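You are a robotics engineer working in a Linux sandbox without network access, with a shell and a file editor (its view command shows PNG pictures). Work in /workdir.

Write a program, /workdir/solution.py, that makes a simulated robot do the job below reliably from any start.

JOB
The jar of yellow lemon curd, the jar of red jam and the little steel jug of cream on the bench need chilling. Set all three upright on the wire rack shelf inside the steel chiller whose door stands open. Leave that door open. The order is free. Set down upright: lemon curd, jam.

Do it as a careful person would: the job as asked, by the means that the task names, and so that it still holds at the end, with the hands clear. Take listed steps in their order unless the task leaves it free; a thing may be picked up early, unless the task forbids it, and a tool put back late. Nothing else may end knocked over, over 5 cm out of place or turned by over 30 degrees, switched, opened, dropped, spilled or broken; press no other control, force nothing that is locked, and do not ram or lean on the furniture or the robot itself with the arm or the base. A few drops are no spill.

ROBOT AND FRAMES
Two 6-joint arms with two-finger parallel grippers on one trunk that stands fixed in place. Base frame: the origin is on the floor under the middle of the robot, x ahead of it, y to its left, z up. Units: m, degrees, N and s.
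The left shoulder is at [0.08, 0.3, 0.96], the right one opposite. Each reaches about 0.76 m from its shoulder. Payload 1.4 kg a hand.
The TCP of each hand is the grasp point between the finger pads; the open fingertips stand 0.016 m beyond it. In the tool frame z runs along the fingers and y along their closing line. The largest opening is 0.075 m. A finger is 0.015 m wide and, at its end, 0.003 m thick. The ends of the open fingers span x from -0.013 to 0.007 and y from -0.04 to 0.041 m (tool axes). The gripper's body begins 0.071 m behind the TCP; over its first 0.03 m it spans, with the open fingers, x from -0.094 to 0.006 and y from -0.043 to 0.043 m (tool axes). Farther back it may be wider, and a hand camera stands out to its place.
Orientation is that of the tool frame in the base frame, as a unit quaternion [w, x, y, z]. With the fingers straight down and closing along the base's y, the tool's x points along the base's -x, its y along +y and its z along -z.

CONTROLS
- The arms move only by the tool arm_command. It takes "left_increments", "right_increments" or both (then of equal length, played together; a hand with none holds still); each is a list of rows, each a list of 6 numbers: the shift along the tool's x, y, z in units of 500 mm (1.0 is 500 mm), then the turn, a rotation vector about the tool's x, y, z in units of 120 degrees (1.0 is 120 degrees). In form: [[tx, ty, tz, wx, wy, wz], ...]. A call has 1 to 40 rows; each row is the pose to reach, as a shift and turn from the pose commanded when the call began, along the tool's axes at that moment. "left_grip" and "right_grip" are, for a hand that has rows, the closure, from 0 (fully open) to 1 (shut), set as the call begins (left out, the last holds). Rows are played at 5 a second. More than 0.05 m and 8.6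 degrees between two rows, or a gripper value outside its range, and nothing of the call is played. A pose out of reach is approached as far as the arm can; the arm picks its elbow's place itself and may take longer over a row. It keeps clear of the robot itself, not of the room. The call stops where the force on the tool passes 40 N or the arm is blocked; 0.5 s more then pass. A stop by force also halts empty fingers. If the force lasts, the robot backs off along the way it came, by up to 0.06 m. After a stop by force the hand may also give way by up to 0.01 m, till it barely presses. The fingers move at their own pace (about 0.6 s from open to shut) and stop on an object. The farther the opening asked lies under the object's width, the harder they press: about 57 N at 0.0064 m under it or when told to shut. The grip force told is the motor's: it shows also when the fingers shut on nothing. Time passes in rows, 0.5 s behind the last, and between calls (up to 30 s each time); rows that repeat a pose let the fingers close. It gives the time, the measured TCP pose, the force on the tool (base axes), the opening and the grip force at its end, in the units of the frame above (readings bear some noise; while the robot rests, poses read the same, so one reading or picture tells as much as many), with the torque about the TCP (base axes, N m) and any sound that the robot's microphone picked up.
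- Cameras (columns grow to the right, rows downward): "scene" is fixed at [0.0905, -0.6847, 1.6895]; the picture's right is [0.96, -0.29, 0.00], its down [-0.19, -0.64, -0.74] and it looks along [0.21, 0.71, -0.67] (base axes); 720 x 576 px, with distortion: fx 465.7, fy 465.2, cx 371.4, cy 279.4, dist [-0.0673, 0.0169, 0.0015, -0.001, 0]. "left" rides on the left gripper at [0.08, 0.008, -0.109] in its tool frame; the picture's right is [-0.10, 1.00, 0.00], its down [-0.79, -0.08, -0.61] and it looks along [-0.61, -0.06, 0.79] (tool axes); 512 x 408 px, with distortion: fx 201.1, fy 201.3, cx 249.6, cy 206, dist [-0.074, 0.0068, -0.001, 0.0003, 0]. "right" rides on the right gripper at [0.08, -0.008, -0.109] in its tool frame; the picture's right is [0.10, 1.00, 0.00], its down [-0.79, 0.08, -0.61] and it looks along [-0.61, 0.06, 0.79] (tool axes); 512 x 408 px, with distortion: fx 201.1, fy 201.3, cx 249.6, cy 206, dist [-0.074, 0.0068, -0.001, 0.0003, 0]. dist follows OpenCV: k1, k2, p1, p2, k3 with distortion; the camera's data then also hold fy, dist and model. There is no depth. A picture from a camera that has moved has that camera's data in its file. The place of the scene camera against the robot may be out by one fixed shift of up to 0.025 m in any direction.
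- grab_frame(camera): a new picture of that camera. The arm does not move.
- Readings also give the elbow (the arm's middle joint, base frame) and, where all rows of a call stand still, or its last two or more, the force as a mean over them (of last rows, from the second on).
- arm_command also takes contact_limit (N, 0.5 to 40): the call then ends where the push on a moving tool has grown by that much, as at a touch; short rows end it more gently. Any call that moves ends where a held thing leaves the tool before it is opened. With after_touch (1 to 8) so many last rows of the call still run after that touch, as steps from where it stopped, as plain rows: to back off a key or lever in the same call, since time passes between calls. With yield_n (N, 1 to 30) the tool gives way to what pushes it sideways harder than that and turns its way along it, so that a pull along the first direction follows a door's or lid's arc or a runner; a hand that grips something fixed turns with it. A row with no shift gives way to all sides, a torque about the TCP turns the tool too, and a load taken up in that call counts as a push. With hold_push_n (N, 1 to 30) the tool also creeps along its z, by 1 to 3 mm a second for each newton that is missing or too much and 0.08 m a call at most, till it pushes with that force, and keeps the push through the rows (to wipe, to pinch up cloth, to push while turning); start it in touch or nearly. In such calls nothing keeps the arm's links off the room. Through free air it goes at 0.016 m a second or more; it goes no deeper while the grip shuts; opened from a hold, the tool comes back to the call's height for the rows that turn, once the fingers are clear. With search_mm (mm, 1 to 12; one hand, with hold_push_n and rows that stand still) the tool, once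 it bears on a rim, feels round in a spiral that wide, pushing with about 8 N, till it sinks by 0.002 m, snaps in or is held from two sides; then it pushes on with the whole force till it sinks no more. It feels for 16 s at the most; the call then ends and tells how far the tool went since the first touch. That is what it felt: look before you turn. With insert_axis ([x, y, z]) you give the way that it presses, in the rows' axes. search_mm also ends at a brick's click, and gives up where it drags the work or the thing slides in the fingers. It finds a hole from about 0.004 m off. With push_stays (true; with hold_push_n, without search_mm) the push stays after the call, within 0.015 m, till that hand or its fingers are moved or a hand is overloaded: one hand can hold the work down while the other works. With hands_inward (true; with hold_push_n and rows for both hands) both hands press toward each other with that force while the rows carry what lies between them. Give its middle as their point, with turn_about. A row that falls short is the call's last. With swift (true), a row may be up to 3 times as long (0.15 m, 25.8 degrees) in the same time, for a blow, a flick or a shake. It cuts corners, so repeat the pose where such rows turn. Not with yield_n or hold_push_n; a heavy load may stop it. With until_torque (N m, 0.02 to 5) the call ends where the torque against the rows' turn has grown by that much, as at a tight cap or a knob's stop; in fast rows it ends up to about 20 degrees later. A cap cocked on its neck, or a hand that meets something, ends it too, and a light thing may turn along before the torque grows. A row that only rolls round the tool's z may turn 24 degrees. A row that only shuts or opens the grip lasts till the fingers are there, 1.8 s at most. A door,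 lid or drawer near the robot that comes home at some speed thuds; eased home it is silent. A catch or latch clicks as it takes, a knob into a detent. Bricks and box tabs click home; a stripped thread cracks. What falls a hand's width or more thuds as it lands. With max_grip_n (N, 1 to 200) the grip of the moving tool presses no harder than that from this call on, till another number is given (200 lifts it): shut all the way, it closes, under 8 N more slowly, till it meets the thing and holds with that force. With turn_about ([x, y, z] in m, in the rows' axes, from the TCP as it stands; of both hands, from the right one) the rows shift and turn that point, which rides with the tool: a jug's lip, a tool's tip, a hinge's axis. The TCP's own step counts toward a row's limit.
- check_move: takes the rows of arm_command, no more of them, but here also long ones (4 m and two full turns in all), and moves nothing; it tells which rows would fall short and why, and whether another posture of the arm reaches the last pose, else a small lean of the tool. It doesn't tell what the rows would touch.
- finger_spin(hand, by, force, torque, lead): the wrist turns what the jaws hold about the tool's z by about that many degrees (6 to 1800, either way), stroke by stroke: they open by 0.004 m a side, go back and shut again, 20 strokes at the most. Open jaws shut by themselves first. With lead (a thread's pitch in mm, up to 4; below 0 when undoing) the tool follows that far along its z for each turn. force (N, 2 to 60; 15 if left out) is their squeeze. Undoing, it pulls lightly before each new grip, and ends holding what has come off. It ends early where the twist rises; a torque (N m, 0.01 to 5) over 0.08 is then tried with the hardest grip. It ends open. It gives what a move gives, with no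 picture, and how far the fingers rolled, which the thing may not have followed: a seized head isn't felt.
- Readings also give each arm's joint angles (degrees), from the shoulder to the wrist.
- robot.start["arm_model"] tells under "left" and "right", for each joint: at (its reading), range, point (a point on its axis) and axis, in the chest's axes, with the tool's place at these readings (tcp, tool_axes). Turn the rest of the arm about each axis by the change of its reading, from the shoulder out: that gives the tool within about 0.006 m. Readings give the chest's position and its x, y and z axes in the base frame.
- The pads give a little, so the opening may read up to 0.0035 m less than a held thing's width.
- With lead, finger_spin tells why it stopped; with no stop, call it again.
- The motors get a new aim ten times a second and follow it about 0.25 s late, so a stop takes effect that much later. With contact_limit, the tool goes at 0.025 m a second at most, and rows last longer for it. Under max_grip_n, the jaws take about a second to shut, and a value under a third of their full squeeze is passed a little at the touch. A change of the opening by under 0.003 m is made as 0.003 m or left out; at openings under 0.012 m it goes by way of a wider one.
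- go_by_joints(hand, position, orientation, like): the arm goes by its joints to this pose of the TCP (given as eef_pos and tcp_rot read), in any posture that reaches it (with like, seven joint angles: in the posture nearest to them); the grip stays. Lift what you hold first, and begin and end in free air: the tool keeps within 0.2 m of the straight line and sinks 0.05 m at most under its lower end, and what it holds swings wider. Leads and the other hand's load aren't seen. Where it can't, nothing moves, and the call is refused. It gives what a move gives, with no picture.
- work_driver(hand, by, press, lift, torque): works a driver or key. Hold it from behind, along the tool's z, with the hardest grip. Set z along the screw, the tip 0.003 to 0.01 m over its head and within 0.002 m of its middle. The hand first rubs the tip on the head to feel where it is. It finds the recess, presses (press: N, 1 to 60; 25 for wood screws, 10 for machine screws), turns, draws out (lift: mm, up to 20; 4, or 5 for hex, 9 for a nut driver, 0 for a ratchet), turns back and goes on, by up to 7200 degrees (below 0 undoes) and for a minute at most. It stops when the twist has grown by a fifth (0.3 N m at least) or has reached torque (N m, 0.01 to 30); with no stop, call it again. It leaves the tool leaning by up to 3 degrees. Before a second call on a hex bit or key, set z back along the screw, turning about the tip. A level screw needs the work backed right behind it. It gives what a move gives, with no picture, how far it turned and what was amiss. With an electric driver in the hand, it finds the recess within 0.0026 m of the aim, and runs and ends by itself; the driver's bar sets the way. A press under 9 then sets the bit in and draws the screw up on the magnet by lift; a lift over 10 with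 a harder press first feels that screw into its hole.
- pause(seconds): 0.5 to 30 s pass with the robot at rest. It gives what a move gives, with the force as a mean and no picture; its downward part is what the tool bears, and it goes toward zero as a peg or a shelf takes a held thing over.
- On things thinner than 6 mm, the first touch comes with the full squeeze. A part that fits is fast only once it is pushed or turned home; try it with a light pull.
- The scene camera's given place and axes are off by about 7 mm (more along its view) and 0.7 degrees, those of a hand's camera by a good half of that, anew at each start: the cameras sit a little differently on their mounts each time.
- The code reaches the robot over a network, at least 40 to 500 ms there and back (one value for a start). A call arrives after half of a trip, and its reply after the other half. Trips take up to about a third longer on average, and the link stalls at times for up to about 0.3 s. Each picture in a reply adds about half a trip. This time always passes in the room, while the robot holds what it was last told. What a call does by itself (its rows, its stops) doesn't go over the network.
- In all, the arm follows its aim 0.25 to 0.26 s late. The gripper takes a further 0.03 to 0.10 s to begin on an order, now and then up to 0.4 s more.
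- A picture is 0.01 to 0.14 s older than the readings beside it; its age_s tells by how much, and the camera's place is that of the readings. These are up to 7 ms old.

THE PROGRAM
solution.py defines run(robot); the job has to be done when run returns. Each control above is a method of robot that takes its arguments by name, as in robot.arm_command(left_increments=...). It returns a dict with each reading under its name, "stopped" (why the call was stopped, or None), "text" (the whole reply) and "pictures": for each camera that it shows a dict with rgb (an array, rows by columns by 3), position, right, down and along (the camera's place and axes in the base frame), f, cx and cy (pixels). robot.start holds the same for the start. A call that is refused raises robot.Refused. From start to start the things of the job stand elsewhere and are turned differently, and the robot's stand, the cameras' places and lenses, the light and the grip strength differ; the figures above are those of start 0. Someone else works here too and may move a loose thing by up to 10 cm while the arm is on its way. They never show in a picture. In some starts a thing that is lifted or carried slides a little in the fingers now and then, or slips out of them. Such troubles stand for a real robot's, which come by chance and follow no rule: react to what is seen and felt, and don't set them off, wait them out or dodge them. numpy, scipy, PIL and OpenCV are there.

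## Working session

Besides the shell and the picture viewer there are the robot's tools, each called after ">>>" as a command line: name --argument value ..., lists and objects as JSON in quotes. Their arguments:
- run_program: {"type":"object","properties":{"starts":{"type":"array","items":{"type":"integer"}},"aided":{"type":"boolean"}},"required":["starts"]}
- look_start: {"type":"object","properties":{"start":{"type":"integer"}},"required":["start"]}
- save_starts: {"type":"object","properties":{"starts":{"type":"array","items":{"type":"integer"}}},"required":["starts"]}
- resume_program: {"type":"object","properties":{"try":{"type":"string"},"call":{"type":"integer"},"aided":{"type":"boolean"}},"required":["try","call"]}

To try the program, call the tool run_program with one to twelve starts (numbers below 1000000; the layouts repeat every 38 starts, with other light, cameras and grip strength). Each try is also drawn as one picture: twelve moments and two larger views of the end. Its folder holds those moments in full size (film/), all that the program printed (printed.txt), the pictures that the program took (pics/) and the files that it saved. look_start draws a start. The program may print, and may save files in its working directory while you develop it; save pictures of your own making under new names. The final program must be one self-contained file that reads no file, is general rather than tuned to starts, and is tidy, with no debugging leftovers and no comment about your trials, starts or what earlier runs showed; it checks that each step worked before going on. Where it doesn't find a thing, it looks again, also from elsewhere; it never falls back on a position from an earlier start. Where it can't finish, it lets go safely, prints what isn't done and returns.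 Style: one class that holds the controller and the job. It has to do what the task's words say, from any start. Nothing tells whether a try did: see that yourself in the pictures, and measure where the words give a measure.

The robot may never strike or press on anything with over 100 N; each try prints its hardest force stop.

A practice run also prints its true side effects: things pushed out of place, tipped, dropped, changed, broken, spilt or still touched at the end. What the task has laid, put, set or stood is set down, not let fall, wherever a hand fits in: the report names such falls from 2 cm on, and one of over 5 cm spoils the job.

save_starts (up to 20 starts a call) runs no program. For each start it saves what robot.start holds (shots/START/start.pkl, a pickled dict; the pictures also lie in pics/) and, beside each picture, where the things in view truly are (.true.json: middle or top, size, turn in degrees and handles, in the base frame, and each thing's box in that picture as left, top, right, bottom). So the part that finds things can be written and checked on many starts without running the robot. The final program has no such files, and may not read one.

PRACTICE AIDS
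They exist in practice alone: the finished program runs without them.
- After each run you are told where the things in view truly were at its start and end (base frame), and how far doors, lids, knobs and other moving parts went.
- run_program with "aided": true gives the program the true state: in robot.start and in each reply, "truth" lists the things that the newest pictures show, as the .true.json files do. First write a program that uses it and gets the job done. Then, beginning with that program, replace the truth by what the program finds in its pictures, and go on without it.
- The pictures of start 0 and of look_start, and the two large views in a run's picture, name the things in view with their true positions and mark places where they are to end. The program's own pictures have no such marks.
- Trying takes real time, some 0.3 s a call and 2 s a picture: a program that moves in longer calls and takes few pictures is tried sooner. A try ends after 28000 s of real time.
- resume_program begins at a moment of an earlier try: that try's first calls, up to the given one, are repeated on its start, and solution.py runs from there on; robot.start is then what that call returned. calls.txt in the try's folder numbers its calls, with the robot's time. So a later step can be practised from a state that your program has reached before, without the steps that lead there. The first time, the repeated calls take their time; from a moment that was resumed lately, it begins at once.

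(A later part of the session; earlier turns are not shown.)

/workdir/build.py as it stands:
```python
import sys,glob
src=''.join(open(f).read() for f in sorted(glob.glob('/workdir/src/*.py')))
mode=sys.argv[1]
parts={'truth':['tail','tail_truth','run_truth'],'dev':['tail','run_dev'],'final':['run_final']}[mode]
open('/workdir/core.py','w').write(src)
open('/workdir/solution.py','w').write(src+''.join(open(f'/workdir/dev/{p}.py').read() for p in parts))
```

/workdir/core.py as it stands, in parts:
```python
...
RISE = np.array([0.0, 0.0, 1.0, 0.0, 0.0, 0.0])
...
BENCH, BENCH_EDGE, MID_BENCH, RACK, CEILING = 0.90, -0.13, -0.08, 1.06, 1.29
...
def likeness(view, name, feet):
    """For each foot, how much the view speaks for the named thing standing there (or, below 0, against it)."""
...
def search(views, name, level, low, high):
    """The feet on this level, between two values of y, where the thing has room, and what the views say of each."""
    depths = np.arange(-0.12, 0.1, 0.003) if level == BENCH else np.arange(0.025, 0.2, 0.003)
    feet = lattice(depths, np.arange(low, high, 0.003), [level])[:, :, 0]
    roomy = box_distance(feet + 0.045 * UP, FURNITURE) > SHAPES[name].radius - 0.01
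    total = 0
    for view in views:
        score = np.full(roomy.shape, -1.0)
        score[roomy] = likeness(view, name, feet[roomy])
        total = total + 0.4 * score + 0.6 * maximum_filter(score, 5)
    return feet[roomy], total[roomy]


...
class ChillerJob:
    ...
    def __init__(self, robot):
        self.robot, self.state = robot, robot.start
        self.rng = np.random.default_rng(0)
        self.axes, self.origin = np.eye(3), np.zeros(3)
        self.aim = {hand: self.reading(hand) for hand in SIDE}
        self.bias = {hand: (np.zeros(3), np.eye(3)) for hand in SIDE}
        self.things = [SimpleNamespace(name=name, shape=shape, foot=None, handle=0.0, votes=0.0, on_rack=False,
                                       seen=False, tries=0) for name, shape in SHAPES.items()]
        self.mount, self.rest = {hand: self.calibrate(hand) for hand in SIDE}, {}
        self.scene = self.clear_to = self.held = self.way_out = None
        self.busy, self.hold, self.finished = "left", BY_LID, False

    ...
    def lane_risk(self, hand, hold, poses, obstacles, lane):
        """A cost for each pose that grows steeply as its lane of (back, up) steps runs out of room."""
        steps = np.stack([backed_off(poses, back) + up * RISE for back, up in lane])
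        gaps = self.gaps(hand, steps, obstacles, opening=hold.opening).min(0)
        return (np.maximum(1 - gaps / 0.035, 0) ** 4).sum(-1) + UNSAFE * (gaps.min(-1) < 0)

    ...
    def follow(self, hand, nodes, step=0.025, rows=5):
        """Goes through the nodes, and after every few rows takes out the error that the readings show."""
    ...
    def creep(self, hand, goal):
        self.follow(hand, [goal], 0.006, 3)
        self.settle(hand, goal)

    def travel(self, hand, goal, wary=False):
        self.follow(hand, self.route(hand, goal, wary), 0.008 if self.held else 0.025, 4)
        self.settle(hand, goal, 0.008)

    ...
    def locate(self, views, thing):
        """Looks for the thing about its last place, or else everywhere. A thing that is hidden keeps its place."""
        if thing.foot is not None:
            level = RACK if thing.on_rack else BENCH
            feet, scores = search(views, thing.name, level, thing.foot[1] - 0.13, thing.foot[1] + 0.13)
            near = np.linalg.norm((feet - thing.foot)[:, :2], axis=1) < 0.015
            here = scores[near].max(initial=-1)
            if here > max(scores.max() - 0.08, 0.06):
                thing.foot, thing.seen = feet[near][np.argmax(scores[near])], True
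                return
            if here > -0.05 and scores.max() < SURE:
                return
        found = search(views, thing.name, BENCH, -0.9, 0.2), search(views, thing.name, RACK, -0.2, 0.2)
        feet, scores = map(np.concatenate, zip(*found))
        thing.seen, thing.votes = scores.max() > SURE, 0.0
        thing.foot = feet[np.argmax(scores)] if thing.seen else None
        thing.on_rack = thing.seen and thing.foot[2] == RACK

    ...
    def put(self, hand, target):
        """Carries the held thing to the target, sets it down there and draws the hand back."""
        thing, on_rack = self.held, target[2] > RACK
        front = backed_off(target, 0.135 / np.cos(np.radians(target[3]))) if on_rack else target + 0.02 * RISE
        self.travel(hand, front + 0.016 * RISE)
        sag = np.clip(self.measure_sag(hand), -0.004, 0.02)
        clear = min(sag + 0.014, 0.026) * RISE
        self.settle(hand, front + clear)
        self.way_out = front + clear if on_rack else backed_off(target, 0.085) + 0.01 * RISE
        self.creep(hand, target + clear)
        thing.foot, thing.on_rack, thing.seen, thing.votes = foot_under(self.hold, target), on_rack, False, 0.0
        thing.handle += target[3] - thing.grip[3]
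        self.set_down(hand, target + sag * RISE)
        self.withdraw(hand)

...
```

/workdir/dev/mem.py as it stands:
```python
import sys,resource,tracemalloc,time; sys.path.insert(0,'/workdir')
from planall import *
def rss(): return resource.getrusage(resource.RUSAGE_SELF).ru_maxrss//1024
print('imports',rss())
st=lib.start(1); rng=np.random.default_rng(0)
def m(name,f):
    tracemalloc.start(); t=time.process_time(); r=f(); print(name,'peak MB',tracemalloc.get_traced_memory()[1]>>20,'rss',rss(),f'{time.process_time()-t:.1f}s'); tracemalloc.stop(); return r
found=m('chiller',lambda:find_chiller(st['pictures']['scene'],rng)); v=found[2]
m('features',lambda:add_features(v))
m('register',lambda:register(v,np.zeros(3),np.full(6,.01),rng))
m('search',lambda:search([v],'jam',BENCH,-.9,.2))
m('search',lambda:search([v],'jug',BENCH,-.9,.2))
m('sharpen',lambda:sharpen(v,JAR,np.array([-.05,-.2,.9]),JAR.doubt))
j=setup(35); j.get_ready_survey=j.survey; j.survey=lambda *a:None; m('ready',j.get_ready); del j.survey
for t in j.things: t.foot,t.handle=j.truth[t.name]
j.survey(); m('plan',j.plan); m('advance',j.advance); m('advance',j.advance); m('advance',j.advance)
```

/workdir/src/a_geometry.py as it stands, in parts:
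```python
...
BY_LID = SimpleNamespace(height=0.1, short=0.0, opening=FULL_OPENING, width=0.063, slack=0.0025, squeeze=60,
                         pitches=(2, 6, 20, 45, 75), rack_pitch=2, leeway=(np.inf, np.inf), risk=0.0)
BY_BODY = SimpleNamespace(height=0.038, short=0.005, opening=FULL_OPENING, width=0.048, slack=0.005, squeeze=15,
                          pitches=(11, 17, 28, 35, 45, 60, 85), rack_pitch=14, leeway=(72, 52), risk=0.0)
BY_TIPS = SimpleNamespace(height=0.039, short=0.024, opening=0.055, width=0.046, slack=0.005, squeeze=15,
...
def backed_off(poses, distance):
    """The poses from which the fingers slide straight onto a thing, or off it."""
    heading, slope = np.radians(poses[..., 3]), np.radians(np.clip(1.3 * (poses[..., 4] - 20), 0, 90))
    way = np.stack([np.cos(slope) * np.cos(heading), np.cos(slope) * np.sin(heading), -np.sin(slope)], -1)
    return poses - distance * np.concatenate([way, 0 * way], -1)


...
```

```bash
cd /workdir
grep -h "look put" runs/043*/log.txt runs/029*/log.txt | awk '{print $7,$8,$9}' | tr -d '()' | python -c "
import sys,numpy as np
a=np.array([list(map(float,l.split())) for l in sys.stdin]); print(len(a),a.mean(0),a.std(0),a.min(0),a.max(0))"; grep -h " sag " runs/043*/log.txt | cut -c1-60 | tr '\n' ';' | cut -c1-2500
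```

```text
54 [-0.40740741 -0.14814815 -1.24074074] [2.64937811 3.49818687 3.17941985] [ -6.  -9. -10.] [5. 8. 7.]
81 sag lemon curd (5) ('(3 1 1)', 2);212 sag jam (0) ('(1 6 -1)', 6);312 sag jug (-1) ('(0 1 -0)', 7);78 sag jam (3) ('(2 0 2)', 1);148 sag lemon curd (2) ('(0 -0 4)', 4);225 sag jug (2) ('(0 1 2)', 3);74 sag jam (1) ('(-0 1 4)', 3);140 sag lemon curd (3) ('(3 1 5)', 3);222 sag jug (4) ('(-2 0 3)', 3);84 sag lemon curd (1) ('(-1 0 1)', 4);178 sag jam (4) ('(4 2 2)', 1);329 sag jug (2) ('(-7 0 1)', 5);105 sag lemon curd (7) ('(0 -2 11)', 7);286 sag jam (-2) ('(-1 -1 4)', 5);415 sag jug (4) ('(2 1 3)', 2);126 sag jam (3) ('(7 2 9)', 1);193 sag lemon curd (6) ('(2 2 1)', 1);72 sag lemon curd (4) ('(0 1 5)', 4);142 sag jam (0) ('(2 1 5)', 1);211 sag jug (2) ('(-1 1 -0)', 4);80 sag lemon curd (0) ('(4 1 6)', 2);159 sag jam (1) ('(5 1 8)', 2);90 sag lemon curd (-4) ('(3 0 3)', 3);191 sag jug (1) ('(-2 2 1)', 4);284 sag jam (2) ('(-3 -1 3)', 3);91 sag lemon curd (-1) ('(-1 -2 7)', 6);166 sag jam (5) ('(-5 6 11)', 10);241 sag jug (-3) ('(-6 3 -0)', 5);299 sag jug (-3) ('(-3 -1 -4)', 3);
```

```bash
cd /workdir && python - <<'E'
from dev.sub import *
sub(C,"""        score[roomy] = likeness(view, name, feet[roomy])
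""","""        score[roomy] = np.concatenate([likeness(view, name, part) for part in parts])
""")
sub(C,"""    total = 0
""","""    parts, total = np.array_split(feet[roomy], roomy.sum() // 3000 + 1), 0
""")
sub(D,"""        steps = np.stack([backed_off(poses, back) + up * RISE for back, up in lane])
        gaps = self.gaps(hand, steps, obstacles, opening=hold.opening).min(0)
""","""        steps = [backed_off(poses, back) + up * RISE for back, up in lane]
        gaps = np.min([self.gaps(hand, step, obstacles, opening=hold.opening) for step in steps], 0)
""")
sub(A,"pitches=(2, 6, 20, 45, 75), rack_pitch=2,","pace=0.006, pitches=(2, 6, 20, 45, 75), rack_pitch=2,")
sub(A,"pitches=(11, 17, 28, 35, 45, 60, 85), rack_pitch=14,","pace=0.015, pitches=(11, 17, 28, 35, 45, 60, 85), rack_pitch=14,")
sub(D,"0.008 if self.held else 0.025, 4)","2 * self.hold.pace if self.held else 0.025, 4)")
sub(D,"self.follow(hand, [goal], 0.006, 3)","self.follow(hand, [goal], self.hold.pace if self.held else 0.006, 3)")
sub(D,"""        found = search(views, thing.name, BENCH, -0.9, 0.2), search(views, thing.name, RACK, -0.2, 0.2)
""","""        found = [search(views, thing.name, BENCH, -0.9, 0.2)]
        if thing.brought:
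            found.append(search(views, thing.name, RACK, -0.2, 0.2))
""")
sub(D,"seen=False, tries=0)","brought=False, seen=False, tries=0)")
sub(D,"""        self.creep(hand, target + clear)
""","""        thing.brought |= on_rack
        self.creep(hand, target + clear)
""")
E
python build.py dev; python dev/mem.py
```

```text
imports 92
chiller peak MB 106 rss 232 4.3s
features peak MB 99 rss 249 0.5s
register peak MB 43 rss 249 0.6s
search peak MB 72 rss 249 1.4s
search peak MB 68 rss 249 1.3s
sharpen peak MB 22 rss 249 0.1s
ready peak MB 18 rss 250 2.2s
plan peak MB 0 rss 250 0.7s
advance peak MB 6 rss 250 3.9s
advance peak MB 31 rss 250 10.5s
advance peak MB 26 rss 250 10.6s
```

>>> run_program --starts '[86,93,98,99,100,101,102,103,104,105,106,107]' --aided true

```text
start 86: the program ran to its end; ended at 1022 s after 578 calls; force stops 0; side effects: little jug tipped; spilled 38 ml or g; something was spilt; picture: runs/049_start86/film.png
truly, at the start (base frame, m): little milk jug middle [0.467, 0.035, 0.93], turned -34.0 degrees; lemon curd jar middle [0.479, 0.175, 0.957], turned -44.0 degrees; strawberry jam jar middle [0.437, -0.198, 0.957], turned -82.0 degrees; left dough roll middle [0.45, -0.32, 0.92], turned 90.0 degrees; small dough roll tray middle [0.45, -0.37, 0.906], turned -90.0 degrees; right dough roll middle [0.45, -0.42, 0.92], turned 90.0 degrees; blast chiller door middle [0.246, 0.519, 1.105], turned to 90.0 degrees (shut 0.0, open 100.0); spare lids drawer middle [0.574, 0.28, 0.711], slid to 0.0 (shut 0.0, open 0.42); dough prover door middle [0.548, -0.301, 1.106], turned to 0.0 degrees (shut 0.0, open 100.0); prover water dish middle [0.64, -0.39, 0.968], turned 90.0 degrees; water jug middle [0.486, -0.647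, 0.965], turned -130.0 degrees; bulk cupboard left door middle [0.428, -0.258, 0.501], turned to 0.0 degrees (shut 0.0, open 100.0)
truly, at the end (base frame, m): little milk jug middle [0.443, 0.269, 0.92], turned 47.0 degrees; blast chiller shelf top [0.7, 0.29, 1.06], turned 90.0 degrees; lemon curd jar middle [0.608, 0.417, 1.117], turned -44.0 degrees; strawberry jam jar middle [0.6, 0.164, 1.117], turned -68.0 degrees; blast chiller door middle [0.246, 0.519, 1.105], turned to 90.0 degrees (shut 0.0, open 100.0); left dough roll middle [0.45, -0.32, 0.92], turned 90.0 degrees; small dough roll tray middle [0.45, -0.37, 0.906], turned -90.0 degrees; right dough roll middle [0.45, -0.42, 0.92], turned 90.0 degrees; dough prover door middle [0.548, -0.301, 1.106], turned to -0.0 degrees (shut 0.0, open 100.0); blast chiller switch middle [0.525, 0.12, 1.346], turned to 0.0 degrees (shut 0.0, open 24.0); prover water dish middle [0.64, -0.39, 0.968], turned 90.0 degrees; mint leaves drawer middle [0.178, 0.489, 1.462], slid to 0.0 (shut 0.0, open 0.115)
truly, parts that move: blast chiller door turns from 0 (shut) to 100 (open) degrees: 90 at the start, 90 to 90 on the way, 90 at the end; spare lids drawer slides from 0 (shut) to 420 (open) mm: 0 at the start, 0 to 0 on the way, 0 at the end; dough prover door turns from 0 (shut) to 100 (open) degrees: 0 at the start, 0 to 0 on the way, -0 at the end; bulk cupboard left door turns from 0 (shut) to 100 (open) degrees: 0 at the start, 0 to 0 on the way, 0 at the end; blast chiller switch turns from 0 (shut) to 24 (open) degrees: 0 at the start, 0 to 0 on the way, 0 at the end; dough prover switch turns from 0 (shut) to 24 (open) degrees: 0 at the start, 0 to 0 on the way, 0 at the end; mint leaves drawer slides from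 0 (shut) to 115 (open) mm: 0 at the start, 0 to 0 on the way, 0 at the end
77 sag lemon curd (10) ('(-1 3 12)', 4)
156 TEXT put and): the held thing left the tool; the comma (-76 -404 1055) []
Trouble: the jam slipped out of the fingers.
161 MOVED strawberry jam jar (23 99 0) tilt 0 survey
279 TEXT put 4 (left hand): the held thing left the tool;  (-77 -138 989) []
Trouble: the jug slipped out of the fingers.
286 MOVED little milk jug (2 61 0) tilt 0 survey
332 TEXT put 4 (left hand): the held thing left the tool;  (-73 -99 1005) []
Trouble: the jug slipped out of the fingers.
340 MOVED little milk jug (-26 173 -10) tilt 95 survey
340 survey jug LOST
356 survey jam LOST
356 survey jug LOST
373 survey jam LOST
373 survey jug LOST
390 survey jug (183 -251 10) handle 139 tilt 95
416 survey jug LOST
428 survey jug LOST
442 survey jug LOST
456 survey jug (183 -251 10) handle 133 tilt 95
477 survey jug LOST
493 survey jug LOST
505 survey jug LOST
521 survey jug (180 -248 10) handle 139 tilt 95
543 survey jug LOST
557 survey jug LOST
570 survey jug LOST
584 survey jug (183 -251 10) handle 139 tilt 95
606 survey jug LOST
621 survey jug LOST
634 survey jug LOST
650 survey jug (183 -251 10) handle 133 tilt 95
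671 survey jug LOST
684 survey jug LOST
697 survey jug LOST
712 survey jug (180 -251 10) handle 139 tilt 95
732 survey jug LOST
746 survey jug LOST
759 survey jug LOST
775 survey jug (180 -251 10) handle 139 tilt 95
795 survey jug LOST
806 survey jug LOST
818 survey jug LOST
834 survey jug (183 -251 10) handle 133 tilt 95
856 survey jug LOST
869 survey jug LOST
881 survey jug LOST
896 survey jug (183 -251 10) handle 139 tilt 95
916 survey jug LOST
928 survey jug LOST
940 survey jug LOST
954 survey jug (180 -251 10) handle 139 tilt 95
973 survey jug LOST
986 survey jug LOST
998 survey jug LOST
1011 survey jug (183 -251 10) handle 139 tilt 95
1020 survey jug (171 -243 10) handle 139 tilt 95
Not done: the jug has not been seen to stand on the rack.
1020 END cpu 423

start 93: the program ran to its end; ended at 316 s after 218 calls; force stops 0; side effects: none; picture: runs/049_start93/film.png
truly, at the start (base frame, m): little milk jug middle [0.442, 0.082, 0.93], turned -17.0 degrees; blast chiller shelf top [0.65, 0.44, 1.06], turned 90.0 degrees; lemon curd jar middle [0.441, 0.194, 0.957], turned -146.0 degrees; strawberry jam jar middle [0.449, -0.035, 0.957], turned -126.0 degrees; right dough roll middle [0.4, -0.281, 0.92], turned 90.0 degrees; small dough roll tray middle [0.4, -0.231, 0.906], turned -90.0 degrees; water jug middle [0.436, -0.497, 0.965], turned -130.0 degrees; left dough roll middle [0.4, -0.181, 0.92], turned 90.0 degrees; spare lids drawer middle [0.524, 0.43, 0.711], slid to 0.0 (shut 0.0, open 0.42); prover water dish middle [0.59, -0.24, 0.968], turned 90.0 degrees; dough prover door middle [0.498, -0.151, 1.106], turned to 0.0 degrees (shut 0.0, open 100.0); bulk cupboard right door middle [0.378, -0.552, 0.501], turned to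 0.0 degrees (shut 0.0, open 100.0); blast chiller door middle [0.196, 0.669, 1.105], turned to 90.0 degrees (shut 0.0, open 100.0)
truly, at the end (base frame, m): little milk jug middle [0.565, 0.436, 1.09], turned -21.0 degrees; blast chiller shelf top [0.65, 0.44, 1.06], turned 90.0 degrees; lemon curd jar middle [0.558, 0.314, 1.117], turned -152.0 degrees; strawberry jam jar middle [0.557, 0.566, 1.117], turned -126.0 degrees; right dough roll middle [0.4, -0.281, 0.92], turned 90.0 degrees; left dough roll middle [0.4, -0.181, 0.92], turned 90.0 degrees; small dough roll tray middle [0.4, -0.231, 0.906], turned -90.0 degrees; dough prover door middle [0.498, -0.151, 1.106], turned to 0.0 degrees (shut 0.0, open 100.0); water jug middle [0.436, -0.497, 0.965], turned -130.0 degrees; blast chiller switch middle [0.475, 0.27, 1.346], turned to 0.0 degrees (shut 0.0, open 24.0); prover water dish middle [0.59, -0.24, 0.968], turned 90.0 degrees; blast chiller door middle [0.196, 0.669, 1.105], turned to 90.0 degrees (shut 0.0, open 100.0); dough prover switch middle [0.505, -0.31, 1.346], turned to 0.0 degrees (shut 0.0, open 24.0)
truly, parts that move: spare lids drawer slides from 0 (shut) to 420 (open) mm: 0 at the start, 0 to 0 on the way, 0 at the end; dough prover door turns from 0 (shut) to 100 (open) degrees: 0 at the start, 0 to 0 on the way, 0 at the end; bulk cupboard right door turns from 0 (shut) to 100 (open) degrees: 0 at the start, 0 to 0 on the way, 0 at the end; blast chiller door turns from 0 (shut) to 100 (open) degrees: 90 at the start, 90 to 90 on the way, 90 at the end; blast chiller switch turns from 0 (shut) to 24 (open) degrees: 0 at the start, 0 to 0 on the way, 0 at the end; dough prover switch turns from 0 (shut) to 24 (open) degrees: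 0 at the start, 0 to 0 on the way, 0 at the end; mint leaves drawer slides from 0 (shut) to 115 (open) mm: 0 at the start, 0 to 0 on the way, 0 at the end
313 END cpu 59

start 98: the program ran to its end; ended at 251 s after 218 calls; force stops 0; side effects: none; picture: runs/049_start98/film.png
truly, at the start (base frame, m): little milk jug middle [0.482, -0.134, 0.93], turned -144.0 degrees; blast chiller shelf top [0.7, 0.19, 1.06], turned 90.0 degrees; lemon curd jar middle [0.443, 0.002, 0.957], turned 35.0 degrees; strawberry jam jar middle [0.465, -0.248, 0.957], turned 140.0 degrees; left dough roll middle [0.45, -0.388, 0.92], turned 90.0 degrees; small dough roll tray middle [0.45, -0.438, 0.906], turned -90.0 degrees; right dough roll middle [0.45, -0.488, 0.92], turned 90.0 degrees; blast chiller door middle [0.246, 0.419, 1.105], turned to 90.0 degrees (shut 0.0, open 100.0); spare lids drawer middle [0.574, 0.18, 0.711], slid to 0.0 (shut 0.0, open 0.42); dough prover door middle [0.548, -0.401, 1.106], turned to 0.0 degrees (shut 0.0, open 100.0); prover water dish middle [0.64, -0.49, 0.968], turned 90.0 degrees; bulk cupboard left door middle [0.428, -0.358, 0.501], turned to 0.0 degrees (shut 0.0, open 100.0)
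truly, at the end (base frame, m): little milk jug middle [0.595, 0.308, 1.09], turned -148.0 degrees; lemon curd jar middle [0.597, 0.187, 1.117], turned 25.0 degrees; strawberry jam jar middle [0.612, 0.064, 1.117], turned 170.0 degrees; blast chiller door middle [0.246, 0.419, 1.105], turned to 90.0 degrees (shut 0.0, open 100.0); left dough roll middle [0.45, -0.388, 0.92], turned 90.0 degrees; small dough roll tray middle [0.45, -0.438, 0.906], turned -90.0 degrees; dough prover door middle [0.548, -0.401, 1.106], turned to 0.0 degrees (shut 0.0, open 100.0); right dough roll middle [0.45, -0.488, 0.92], turned 90.0 degrees; mint leaves drawer middle [0.178, 0.389, 1.462], slid to 0.0 (shut 0.0, open 0.115)
truly, parts that move: blast chiller door turns from 0 (shut) to 100 (open) degrees: 90 at the start, 90 to 90 on the way, 90 at the end; spare lids drawer slides from 0 (shut) to 420 (open) mm: 0 at the start, 0 to 0 on the way, 0 at the end; dough prover door turns from 0 (shut) to 100 (open) degrees: 0 at the start, 0 to 0 on the way, 0 at the end; bulk cupboard left door turns from 0 (shut) to 100 (open) degrees: 0 at the start, 0 to 0 on the way, 0 at the end; mint leaves drawer slides from 0 (shut) to 115 (open) mm: 0 at the start, 0 to 0 on the way, 0 at the end; blast chiller switch turns from 0 (shut) to 24 (open) degrees: 0 at the start, 0 to 0 on the way, 0 at the end; dough prover switch turns from 0 (shut) to 24 (open) degrees: 0 at the start, 0 to 0 on the way, 0 at the end
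250 END cpu 61

start 99: the program ran to its end; ended at 305 s after 228 calls; force stops 0; side effects: none; picture: runs/049_start99/film.png
truly, at the start (base frame, m): little milk jug middle [0.525, -0.084, 0.93], turned -140.0 degrees; blast chiller shelf top [0.75, 0.34, 1.06], turned 90.0 degrees; lemon curd jar middle [0.494, 0.152, 0.957], turned -137.0 degrees; strawberry jam jar middle [0.489, -0.195, 0.957], turned -62.0 degrees; left dough roll middle [0.5, -0.313, 0.92], turned 90.0 degrees; small dough roll tray middle [0.5, -0.363, 0.906], turned -90.0 degrees; right dough roll middle [0.5, -0.413, 0.92], turned 90.0 degrees; spare lids drawer middle [0.624, 0.33, 0.711], slid to 0.0 (shut 0.0, open 0.42); dough prover door middle [0.598, -0.251, 1.106], turned to 0.0 degrees (shut 0.0, open 100.0); prover water dish middle [0.69, -0.34, 0.968], turned 90.0 degrees; water jug middle [0.536, -0.597, 0.965], turned -130.0 degrees; blast chiller door middle [0.296, 0.569, 1.105], turned to 90.0 degrees (shut 0.0, open 100.0); bulk cupboard left door middle [0.478, -0.208, 0.501], turned to 0.0 degrees (shut 0.0, open 100.0)
truly, at the end (base frame, m): little milk jug middle [0.641, 0.335, 1.09], turned -162.0 degrees; blast chiller shelf top [0.75, 0.34, 1.06], turned 90.0 degrees; lemon curd jar middle [0.65, 0.212, 1.117], turned -138.0 degrees; strawberry jam jar middle [0.655, 0.465, 1.117], turned -43.0 degrees; blast chiller door middle [0.296, 0.569, 1.105], turned to 90.0 degrees (shut 0.0, open 100.0); left dough roll middle [0.5, -0.313, 0.92], turned 90.0 degrees; small dough roll tray middle [0.5, -0.363, 0.906], turned -90.0 degrees; right dough roll middle [0.5, -0.413, 0.92], turned 90.0 degrees; dough prover door middle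 [0.598, -0.251, 1.106], turned to 0.0 degrees (shut 0.0, open 100.0)
truly, parts that move: spare lids drawer slides from 0 (shut) to 420 (open) mm: 0 at the start, 0 to 0 on the way, 0 at the end; dough prover door turns from 0 (shut) to 100 (open) degrees: 0 at the start, 0 to 0 on the way, 0 at the end; blast chiller door turns from 0 (shut) to 100 (open) degrees: 90 at the start, 90 to 90 on the way, 90 at the end; bulk cupboard left door turns from 0 (shut) to 100 (open) degrees: 0 at the start, 0 to 0 on the way, 0 at the end; blast chiller switch turns from 0 (shut) to 24 (open) degrees: 0 at the start, 0 to 0 on the way, 0 at the end; dough prover switch turns from 0 (shut) to 24 (open) degrees: 0 at the start, 0 to 0 on the way, 0 at the end; mint leaves drawer slides from 0 (shut) to 115 (open) mm: 0 at the start, 0 to 0 on the way, 0 at the end
303 END cpu 62

start 100: the program ran to its end; ended at 246 s after 217 calls; force stops 0; side effects: none; picture: runs/049_start100/film.png
truly, at the start (base frame, m): little milk jug middle [0.442, -0.102, 0.93], turned 125.0 degrees; lemon curd jar middle [0.489, 0.024, 0.957], turned 109.0 degrees; strawberry jam jar middle [0.446, -0.229, 0.957], turned 58.0 degrees; left dough roll middle [0.45, -0.346, 0.92], turned 90.0 degrees; small dough roll tray middle [0.45, -0.396, 0.906], turned -90.0 degrees; right dough roll middle [0.45, -0.446, 0.92], turned 90.0 degrees; blast chiller door middle [0.246, 0.469, 1.105], turned to 90.0 degrees (shut 0.0, open 100.0); spare lids drawer middle [0.574, 0.23, 0.711], slid to 0.0 (shut 0.0, open 0.42); dough prover door middle [0.548, -0.351, 1.106], turned to 0.0 degrees (shut 0.0, open 100.0); prover water dish middle [0.64, -0.44, 0.968], turned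 90.0 degrees; bulk cupboard left door middle [0.428, -0.308, 0.501], turned to 0.0 degrees (shut 0.0, open 100.0); water jug middle [0.486, -0.697, 0.965], turned -130.0 degrees
truly, at the end (base frame, m): little milk jug middle [0.598, 0.243, 1.09], turned 160.0 degrees; lemon curd jar middle [0.607, 0.113, 1.117], turned 114.0 degrees; strawberry jam jar middle [0.607, 0.366, 1.117], turned 88.0 degrees; blast chiller door middle [0.246, 0.469, 1.105], turned to 90.0 degrees (shut 0.0, open 100.0); left dough roll middle [0.45, -0.346, 0.92], turned 90.0 degrees; small dough roll tray middle [0.45, -0.396, 0.906], turned -90.0 degrees; right dough roll middle [0.45, -0.446, 0.92], turned 90.0 degrees; dough prover door middle [0.548, -0.351, 1.106], turned to 0.0 degrees (shut 0.0, open 100.0); mint leaves drawer middle [0.178, 0.439, 1.462], slid to 0.0 (shut 0.0, open 0.115); blast chiller switch middle [0.525, 0.07, 1.346], turned to 0.0 degrees (shut 0.0, open 24.0)
truly, parts that move: blast chiller door turns from 0 (shut) to 100 (open) degrees: 90 at the start, 90 to 90 on the way, 90 at the end; spare lids drawer slides from 0 (shut) to 420 (open) mm: 0 at the start, 0 to 0 on the way, 0 at the end; dough prover door turns from 0 (shut) to 100 (open) degrees: 0 at the start, 0 to 0 on the way, 0 at the end; bulk cupboard left door turns from 0 (shut) to 100 (open) degrees: 0 at the start, 0 to 0 on the way, 0 at the end; mint leaves drawer slides from 0 (shut) to 115 (open) mm: 0 at the start, 0 to 0 on the way, 0 at the end; blast chiller switch turns from 0 (shut) to 24 (open) degrees: 0 at the start, 0 to 0 on the way, 0 at the end; dough prover switch turns from 0 (shut) to 24 (open) degrees: 0 at the start, 0 to 0 on the way, 0 at the end; silver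 pearls drawer slides from 0 (shut) to 115 (open) mm: 0 at the start, 0 to 0 on the way, 0 at the end
245 END cpu 56

start 101: the program ran to its end; ended at 398 s after 310 calls; force stops 0; side effects: none; picture: runs/049_start101/film.png
truly, at the start (base frame, m): little milk jug middle [0.472, -0.141, 0.93], turned 13.0 degrees; lemon curd jar middle [0.435, 0.006, 0.957], turned 75.0 degrees; strawberry jam jar middle [0.493, -0.248, 0.957], turned 157.0 degrees; left dough roll middle [0.45, -0.364, 0.92], turned 90.0 degrees; small dough roll tray middle [0.45, -0.414, 0.906], turned -90.0 degrees; right dough roll middle [0.45, -0.464, 0.92], turned 90.0 degrees; blast chiller door middle [0.246, 0.519, 1.105], turned to 90.0 degrees (shut 0.0, open 100.0); spare lids drawer middle [0.574, 0.28, 0.711], slid to 0.0 (shut 0.0, open 0.42); dough prover door middle [0.548, -0.301, 1.106], turned to 0.0 degrees (shut 0.0, open 100.0); prover water dish middle [0.64, -0.39, 0.968], turned 90.0 degrees; water jug middle [0.486, -0.647, 0.965], turned -130.0 degrees; bulk cupboard left door middle [0.428, -0.258, 0.501], turned to 0.0 degrees (shut 0.0, open 100.0)
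truly, at the end (base frame, m): little milk jug middle [0.614, 0.294, 1.09], turned 24.0 degrees; lemon curd jar middle [0.606, 0.164, 1.117], turned 75.0 degrees; strawberry jam jar middle [0.607, 0.417, 1.117], turned 170.0 degrees; blast chiller door middle [0.246, 0.519, 1.105], turned to 90.0 degrees (shut 0.0, open 100.0); left dough roll middle [0.45, -0.364, 0.92], turned 90.0 degrees; dough prover door middle [0.548, -0.301, 1.106], turned to 0.0 degrees (shut 0.0, open 100.0); small dough roll tray middle [0.45, -0.414, 0.906], turned -90.0 degrees; right dough roll middle [0.45, -0.464, 0.92], turned 90.0 degrees; blast chiller switch middle [0.525, 0.12, 1.346], turned to 0.0 degrees (shut 0.0, open 24.0); mint leaves drawer middle [0.178, 0.489, 1.462], slid to 0.0 (shut 0.0, open 0.115); prover water dish middle [0.64, -0.39, 0.968], turned 90.0 degrees
truly, parts that move: blast chiller door turns from 0 (shut) to 100 (open) degrees: 90 at the start, 90 to 90 on the way, 90 at the end; spare lids drawer slides from 0 (shut) to 420 (open) mm: 0 at the start, 0 to 0 on the way, 0 at the end; dough prover door turns from 0 (shut) to 100 (open) degrees: 0 at the start, 0 to 0 on the way, 0 at the end; bulk cupboard left door turns from 0 (shut) to 100 (open) degrees: 0 at the start, 0 to 0 on the way, 0 at the end; blast chiller switch turns from 0 (shut) to 24 (open) degrees: 0 at the start, 0 to 0 on the way, 0 at the end; mint leaves drawer slides from 0 (shut) to 115 (open) mm: 0 at the start, 0 to 0 on the way, 0 at the end; dough prover switch turns from 0 (shut) to 24 (open) degrees: 0 at the start, 0 to 0 on the way, 0 at the end
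186 PLAN jam r 0.27 (-36 -536) h0 p20 -> RELAY (-520) h0
237 MOVED strawberry jam jar (2 6 -34) tilt 0 survey
266 MOVED strawberry jam jar (24 67 0) tilt 0 approach
266 close jam (-24 -67 1)  
Trouble: the jam is no longer where it was.
271 survey lemon curd LOST
288 survey lemon curd LOST
397 END cpu 107

start 102: the program ran to its end; ended at 261 s after 218 calls; force stops 0; side effects: none; picture: runs/049_start102/film.png
truly, at the start (base frame, m): little milk jug middle [0.482, 0.105, 0.93], turned -136.0 degrees; lemon curd jar middle [0.489, 0.227, 0.957], turned -94.0 degrees; strawberry jam jar middle [0.438, -0.088, 0.957], turned -69.0 degrees; right dough roll middle [0.45, -0.3, 0.92], turned 90.0 degrees; small dough roll tray middle [0.45, -0.25, 0.906], turned -90.0 degrees; blast chiller door middle [0.246, 0.419, 1.105], turned to 90.0 degrees (shut 0.0, open 100.0); spare lids drawer middle [0.574, 0.18, 0.711], slid to 0.0 (shut 0.0, open 0.42); dough prover door middle [0.548, -0.401, 1.106], turned to 0.0 degrees (shut 0.0, open 100.0); prover water dish middle [0.64, -0.49, 0.968], turned 90.0 degrees; bulk cupboard left door middle [0.428, -0.358, 0.501], turned to 0.0 degrees (shut 0.0, open 100.0)
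truly, at the end (base frame, m): little milk jug middle [0.594, 0.312, 1.09], turned -152.0 degrees; lemon curd jar middle [0.609, 0.19, 1.117], turned -100.0 degrees; strawberry jam jar middle [0.605, 0.064, 1.117], turned -68.0 degrees; blast chiller door middle [0.246, 0.419, 1.105], turned to 90.0 degrees (shut 0.0, open 100.0); right dough roll middle [0.45, -0.3, 0.92], turned 90.0 degrees; small dough roll tray middle [0.45, -0.25, 0.906], turned -90.0 degrees; left dough roll middle [0.45, -0.2, 0.92], turned 90.0 degrees; dough prover door middle [0.548, -0.401, 1.106], turned to 0.0 degrees (shut 0.0, open 100.0); mint leaves drawer middle [0.178, 0.389, 1.462], slid to 0.0 (shut 0.0, open 0.115); marzipan fruit drawer middle [0.028, 0.389, 1.462], slid to 0.0 (shut 0.0, open 0.115)
truly, parts that move: blast chiller door turns from 0 (shut) to 100 (open) degrees: 90 at the start, 90 to 90 on the way, 90 at the end; spare lids drawer slides from 0 (shut) to 420 (open) mm: 0 at the start, 0 to 0 on the way, 0 at the end; dough prover door turns from 0 (shut) to 100 (open) degrees: 0 at the start, 0 to 0 on the way, 0 at the end; bulk cupboard left door turns from 0 (shut) to 100 (open) degrees: 0 at the start, 0 to 0 on the way, 0 at the end; mint leaves drawer slides from 0 (shut) to 115 (open) mm: 0 at the start, 0 to 0 on the way, 0 at the end; blast chiller switch turns from 0 (shut) to 24 (open) degrees: 0 at the start, 0 to 0 on the way, 0 at the end; silver pearls drawer slides from 0 (shut) to 115 (open) mm: 0 at the start, 0 to 0 on the way, 0 at the end; marzipan fruit drawer slides from 0 (shut) to 115 (open) mm: 0 at the start, 0 to 0 on the way, 0 at the end
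44 MOVED strawberry jam jar (31 75 0) tilt 0 survey
93 sag lemon curd (6) ('(-4 -2 1)', 5)
260 END cpu 62

start 103: the program ran to its end; ended at 327 s after 278 calls; force stops 0; side effects: none; picture: runs/049_start103/film.png
truly, at the start (base frame, m): little milk jug middle [0.454, -0.159, 0.93], turned -86.0 degrees; lemon curd jar middle [0.413, -0.003, 0.957], turned -106.0 degrees; strawberry jam jar middle [0.416, -0.266, 0.957], turned -168.0 degrees; left dough roll middle [0.4, -0.399, 0.92], turned 90.0 degrees; small dough roll tray middle [0.4, -0.449, 0.906], turned -90.0 degrees; right dough roll middle [0.4, -0.499, 0.92], turned 90.0 degrees; spare lids drawer middle [0.524, 0.23, 0.711], slid to 0.0 (shut 0.0, open 0.42); blast chiller door middle [0.196, 0.469, 1.105], turned to 90.0 degrees (shut 0.0, open 100.0); dough prover door middle [0.498, -0.351, 1.106], turned to 0.0 degrees (shut 0.0, open 100.0); prover water dish middle [0.59, -0.44, 0.968], turned 90.0 degrees; water jug middle [0.436, -0.697, 0.965], turned -130.0 degrees; bulk cupboard left door middle [0.378, -0.308, 0.501], turned to 0.0 degrees (shut 0.0, open 100.0)
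truly, at the end (base frame, m): little milk jug middle [0.562, 0.235, 1.09], turned -24.0 degrees; lemon curd jar middle [0.547, 0.363, 1.117], turned -106.0 degrees; strawberry jam jar middle [0.554, 0.116, 1.117], turned -143.0 degrees; blast chiller door middle [0.196, 0.469, 1.105], turned to 90.0 degrees (shut 0.0, open 100.0); left dough roll middle [0.4, -0.399, 0.92], turned 90.0 degrees; dough prover door middle [0.498, -0.351, 1.106], turned to 0.0 degrees (shut 0.0, open 100.0); small dough roll tray middle [0.4, -0.449, 0.906], turned -90.0 degrees; right dough roll middle [0.4, -0.499, 0.92], turned 90.0 degrees; blast chiller switch middle [0.475, 0.07, 1.346], turned to 0.0 degrees (shut 0.0, open 24.0); prover water dish middle [0.59, -0.44, 0.968], turned 90.0 degrees; mint leaves drawer middle [0.128, 0.439, 1.462], slid to 0.0 (shut 0.0, open 0.115); dough prover switch middle [0.505, -0.51, 1.346], turned to 0.0 degrees (shut 0.0, open 24.0)
truly, parts that move: spare lids drawer slides from 0 (shut) to 420 (open) mm: 0 at the start, 0 to 0 on the way, 0 at the end; blast chiller door turns from 0 (shut) to 100 (open) degrees: 90 at the start, 90 to 90 on the way, 90 at the end; dough prover door turns from 0 (shut) to 100 (open) degrees: 0 at the start, 0 to 0 on the way, 0 at the end; bulk cupboard left door turns from 0 (shut) to 100 (open) degrees: 0 at the start, 0 to 0 on the way, 0 at the end; blast chiller switch turns from 0 (shut) to 24 (open) degrees: 0 at the start, 0 to 0 on the way, 0 at the end; mint leaves drawer slides from 0 (shut) to 115 (open) mm: 0 at the start, 0 to 0 on the way, 0 at the end; dough prover switch turns from 0 (shut) to 24 (open) degrees: 0 at the start, 0 to 0 on the way, 0 at the end
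193 PLAN jug r 1.11 (-31 -387) h-30 p28 -> RELAY (-401) h6
241 MOVED little milk jug (5 5 -40) tilt 0 survey
327 END cpu 76

start 104: the program ran to its end; ended at 403 s after 257 calls; force stops 0; side effects: none; picture: runs/049_start104/film.png
truly, at the start (base frame, m): little milk jug middle [0.484, -0.09, 0.93], turned 177.0 degrees; lemon curd jar middle [0.436, 0.037, 0.957], turned -173.0 degrees; strawberry jam jar middle [0.475, -0.188, 0.957], turned -178.0 degrees; small dough roll tray middle [0.45, -0.392, 0.906], turned -90.0 degrees; right dough roll middle [0.45, -0.442, 0.92], turned 90.0 degrees; blast chiller door middle [0.246, 0.519, 1.105], turned to 90.0 degrees (shut 0.0, open 100.0); spare lids drawer middle [0.574, 0.28, 0.711], slid to 0.0 (shut 0.0, open 0.42); dough prover door middle [0.548, -0.301, 1.106], turned to 0.0 degrees (shut 0.0, open 100.0); prover water dish middle [0.64, -0.39, 0.968], turned 90.0 degrees; water jug middle [0.486, -0.647, 0.965], turned -130.0 degrees; bulk cupboard left door middle [0.428, -0.258, 0.501], turned to 0.0 degrees (shut 0.0, open 100.0)
truly, at the end (base frame, m): little milk jug middle [0.598, 0.289, 1.09], turned 168.0 degrees; lemon curd jar middle [0.599, 0.163, 1.117], turned -172.0 degrees; strawberry jam jar middle [0.603, 0.416, 1.117], turned -156.0 degrees; blast chiller door middle [0.246, 0.519, 1.105], turned to 90.0 degrees (shut 0.0, open 100.0); left dough roll middle [0.45, -0.342, 0.92], turned 90.0 degrees; small dough roll tray middle [0.45, -0.392, 0.906], turned -90.0 degrees; dough prover door middle [0.548, -0.301, 1.106], turned to 0.0 degrees (shut 0.0, open 100.0); right dough roll middle [0.45, -0.442, 0.92], turned 90.0 degrees; blast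 chiller switch middle [0.525, 0.12, 1.346], turned to 0.0 degrees (shut 0.0, open 24.0); prover water dish middle [0.64, -0.39, 0.968], turned 90.0 degrees; mint leaves drawer middle [0.178, 0.489, 1.462], slid to 0.0 (shut 0.0, open 0.115)
truly, parts that move: blast chiller door turns from 0 (shut) to 100 (open) degrees: 90 at the start, 90 to 90 on the way, 90 at the end; spare lids drawer slides from 0 (shut) to 420 (open) mm: 0 at the start, 0 to 0 on the way, 0 at the end; dough prover door turns from 0 (shut) to 100 (open) degrees: 0 at the start, 0 to 0 on the way, 0 at the end; bulk cupboard left door turns from 0 (shut) to 100 (open) degrees: 0 at the start, 0 to 0 on the way, 0 at the end; blast chiller switch turns from 0 (shut) to 24 (open) degrees: 0 at the start, 0 to 0 on the way, 0 at the end; mint leaves drawer slides from 0 (shut) to 115 (open) mm: 0 at the start, 0 to 0 on the way, 0 at the end; dough prover switch turns from 0 (shut) to 24 (open) degrees: 0 at the start, 0 to 0 on the way, 0 at the end; silver pearls drawer slides from 0 (shut) to 115 (open) mm: 0 at the start, 0 to 0 on the way, 0 at the end
41 MOVED lemon curd jar (42 83 0) tilt 0 survey
204 TEXT pick and): the held thing left the tool; the comma (-51 -171 1027) []
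Trouble: the lemon curd slipped out of the fingers.
268 sag jug (8) ('(-0 3 7)', 6)
400 END cpu 72

start 105: the program ran to its end; ended at 327 s after 250 calls; force stops 0; side effects: none; picture: runs/049_start105/film.png
truly, at the start (base frame, m): little milk jug middle [0.445, -0.113, 0.93], turned 145.0 degrees; blast chiller shelf top [0.7, 0.19, 1.06], turned 90.0 degrees; lemon curd jar middle [0.47, 0.088, 0.957], turned 177.0 degrees; strawberry jam jar middle [0.494, -0.281, 0.957], turned -57.0 degrees; left dough roll middle [0.45, -0.396, 0.92], turned 90.0 degrees; small dough roll tray middle [0.45, -0.446, 0.906], turned -90.0 degrees; right dough roll middle [0.45, -0.496, 0.92], turned 90.0 degrees; blast chiller door middle [0.246, 0.419, 1.105], turned to 90.0 degrees (shut 0.0, open 100.0); spare lids drawer middle [0.574, 0.18, 0.711], slid to 0.0 (shut 0.0, open 0.42); dough prover door middle [0.548, -0.401, 1.106], turned to 0.0 degrees (shut 0.0, open 100.0); prover water dish middle [0.64, -0.49, 0.968], turned 90.0 degrees; bulk cupboard left door middle [0.428, -0.358, 0.501], turned to 0.0 degrees (shut 0.0, open 100.0)
truly, at the end (base frame, m): little milk jug middle [0.592, 0.193, 1.09], turned 156.0 degrees; lemon curd jar middle [0.606, 0.315, 1.117], turned 176.0 degrees; strawberry jam jar middle [0.608, 0.068, 1.117], turned -55.0 degrees; blast chiller door middle [0.246, 0.419, 1.105], turned to 90.0 degrees (shut 0.0, open 100.0); left dough roll middle [0.45, -0.396, 0.92], turned 90.0 degrees; small dough roll tray middle [0.45, -0.446, 0.906], turned -90.0 degrees; dough prover door middle [0.548, -0.401, 1.106], turned to 0.0 degrees (shut 0.0, open 100.0); right dough roll middle [0.45, -0.496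, 0.92], turned 90.0 degrees; mint leaves drawer middle [0.178, 0.389, 1.462], slid to 0.0 (shut 0.0, open 0.115)
truly, parts that move: blast chiller door turns from 0 (shut) to 100 (open) degrees: 90 at the start, 90 to 90 on the way, 90 at the end; spare lids drawer slides from 0 (shut) to 420 (open) mm: 0 at the start, 0 to 0 on the way, 0 at the end; dough prover door turns from 0 (shut) to 100 (open) degrees: 0 at the start, 0 to 0 on the way, 0 at the end; bulk cupboard left door turns from 0 (shut) to 100 (open) degrees: 0 at the start, 0 to 0 on the way, 0 at the end; mint leaves drawer slides from 0 (shut) to 115 (open) mm: 0 at the start, 0 to 0 on the way, 0 at the end; blast chiller switch turns from 0 (shut) to 24 (open) degrees: 0 at the start, 0 to 0 on the way, 0 at the end; dough prover switch turns from 0 (shut) to 24 (open) degrees: 0 at the start, 0 to 0 on the way, 0 at the end
53 MOVED lemon curd jar (5 -72 0) tilt 0 approach
53 close lemon curd (-5 74 1)  
Trouble: the lemon curd is no longer where it was.
326 END cpu 73

start 106: the program ran to its end; ended at 273 s after 233 calls; force stops 0; side effects: none; picture: runs/049_start106/film.png
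truly, at the start (base frame, m): little milk jug middle [0.446, -0.189, 0.93], turned 24.0 degrees; lemon curd jar middle [0.435, -0.015, 0.957], turned -169.0 degrees; strawberry jam jar middle [0.426, -0.301, 0.957], turned -21.0 degrees; left dough roll middle [0.4, -0.417, 0.92], turned 90.0 degrees; right dough roll middle [0.4, -0.517, 0.92], turned 90.0 degrees; small dough roll tray middle [0.4, -0.467, 0.906], turned -90.0 degrees; blast chiller door middle [0.196, 0.469, 1.105], turned to 90.0 degrees (shut 0.0, open 100.0); dough prover door middle [0.498, -0.351, 1.106], turned to 0.0 degrees (shut 0.0, open 100.0); water jug middle [0.436, -0.697, 0.965], turned -130.0 degrees; prover water dish middle [0.59, -0.44, 0.968], turned 90.0 degrees; spare lids drawer middle [0.524, 0.23, 0.711], slid to 0.0 (shut 0.0, open 0.42); dough prover switch middle [0.505, -0.51, 1.346], turned to 0.0 degrees (shut 0.0, open 24.0); blast chiller switch middle [0.475, 0.07, 1.346], turned to 0.0 degrees (shut 0.0, open 24.0)
truly, at the end (base frame, m): little milk jug middle [0.559, 0.245, 1.09], turned 42.0 degrees; lemon curd jar middle [0.555, 0.364, 1.117], turned -175.0 degrees; strawberry jam jar middle [0.554, 0.114, 1.117], turned -3.0 degrees; blast chiller door middle [0.196, 0.469, 1.105], turned to 90.0 degrees (shut 0.0, open 100.0); dough prover door middle [0.498, -0.351, 1.106], turned to 0.0 degrees (shut 0.0, open 100.0); left dough roll middle [0.4, -0.417, 0.92], turned 90.0 degrees; small dough roll tray middle [0.4, -0.467, 0.906], turned -90.0 degrees; right dough roll middle [0.4, -0.517, 0.92], turned 90.0 degrees; blast chiller switch middle [0.475, 0.07, 1.346], turned to 0.0 degrees (shut 0.0, open 24.0); prover water dish middle [0.59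, -0.44, 0.968], turned 90.0 degrees; mint leaves drawer middle [0.128, 0.439, 1.462], slid to 0.0 (shut 0.0, open 0.115)
truly, parts that move: blast chiller door turns from 0 (shut) to 100 (open) degrees: 90 at the start, 90 to 90 on the way, 90 at the end; dough prover door turns from 0 (shut) to 100 (open) degrees: 0 at the start, 0 to 0 on the way, 0 at the end; spare lids drawer slides from 0 (shut) to 420 (open) mm: 0 at the start, 0 to 0 on the way, 0 at the end; dough prover switch turns from 0 (shut) to 24 (open) degrees: 0 at the start, 0 to 0 on the way, 0 at the end; blast chiller switch turns from 0 (shut) to 24 (open) degrees: 0 at the start, 0 to 0 on the way, 0 at the end; mint leaves drawer slides from 0 (shut) to 115 (open) mm: 0 at the start, 0 to 0 on the way, 0 at the end
272 END cpu 59

start 107: the program ran to its end; ended at 233 s after 207 calls; force stops 0; side effects: none; picture: runs/049_start107/film.png
truly, at the start (base frame, m): little milk jug middle [0.522, 0.222, 0.93], turned 19.0 degrees; blast chiller shelf top [0.75, 0.34, 1.06], turned 90.0 degrees; lemon curd jar middle [0.541, 0.348, 0.957], turned -115.0 degrees; strawberry jam jar middle [0.53, 0.128, 0.957], turned 90.0 degrees; right dough roll middle [0.5, -0.102, 0.92], turned 90.0 degrees; small dough roll tray middle [0.5, -0.052, 0.906], turned -90.0 degrees; spare lids drawer middle [0.624, 0.33, 0.711], slid to 0.0 (shut 0.0, open 0.42); dough prover door middle [0.598, -0.251, 1.106], turned to 0.0 degrees (shut 0.0, open 100.0); prover water dish middle [0.69, -0.34, 0.968], turned 90.0 degrees; left dough roll middle [0.5, -0.002, 0.92], turned 90.0 degrees; water jug middle [0.536, -0.597, 0.965], turned -130.0 degrees; blast chiller door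 middle [0.296, 0.569, 1.105], turned to 90.0 degrees (shut 0.0, open 100.0); bulk cupboard left door middle [0.478, -0.208, 0.501], turned to 0.0 degrees (shut 0.0, open 100.0)
truly, at the end (base frame, m): little milk jug middle [0.662, 0.346, 1.09], turned 22.0 degrees; blast chiller shelf top [0.75, 0.34, 1.06], turned 90.0 degrees; lemon curd jar middle [0.659, 0.467, 1.117], turned -121.0 degrees; strawberry jam jar middle [0.656, 0.213, 1.117], turned 90.0 degrees; blast chiller door middle [0.296, 0.569, 1.105], turned to 90.0 degrees (shut 0.0, open 100.0); right dough roll middle [0.5, -0.102, 0.92], turned 90.0 degrees; dough prover door middle [0.598, -0.251, 1.106], turned to 0.0 degrees (shut 0.0, open 100.0); small dough roll tray middle [0.5, -0.052, 0.906], turned -90.0 degrees; left dough roll middle [0.5, -0.002, 0.92], turned 90.0 degrees
truly, parts that move: spare lids drawer slides from 0 (shut) to 420 (open) mm: 0 at the start, 0 to 0 on the way, 0 at the end; dough prover door turns from 0 (shut) to 100 (open) degrees: 0 at the start, 0 to 0 on the way, 0 at the end; blast chiller door turns from 0 (shut) to 100 (open) degrees: 90 at the start, 90 to 90 on the way, 90 at the end; bulk cupboard left door turns from 0 (shut) to 100 (open) degrees: 0 at the start, 0 to 0 on the way, 0 at the end; blast chiller switch turns from 0 (shut) to 24 (open) degrees: 0 at the start, 0 to 0 on the way, 0 at the end; mint leaves drawer slides from 0 (shut) to 115 (open) mm: 0 at the start, 0 to 0 on the way, 0 at the end
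232 END cpu 60
```

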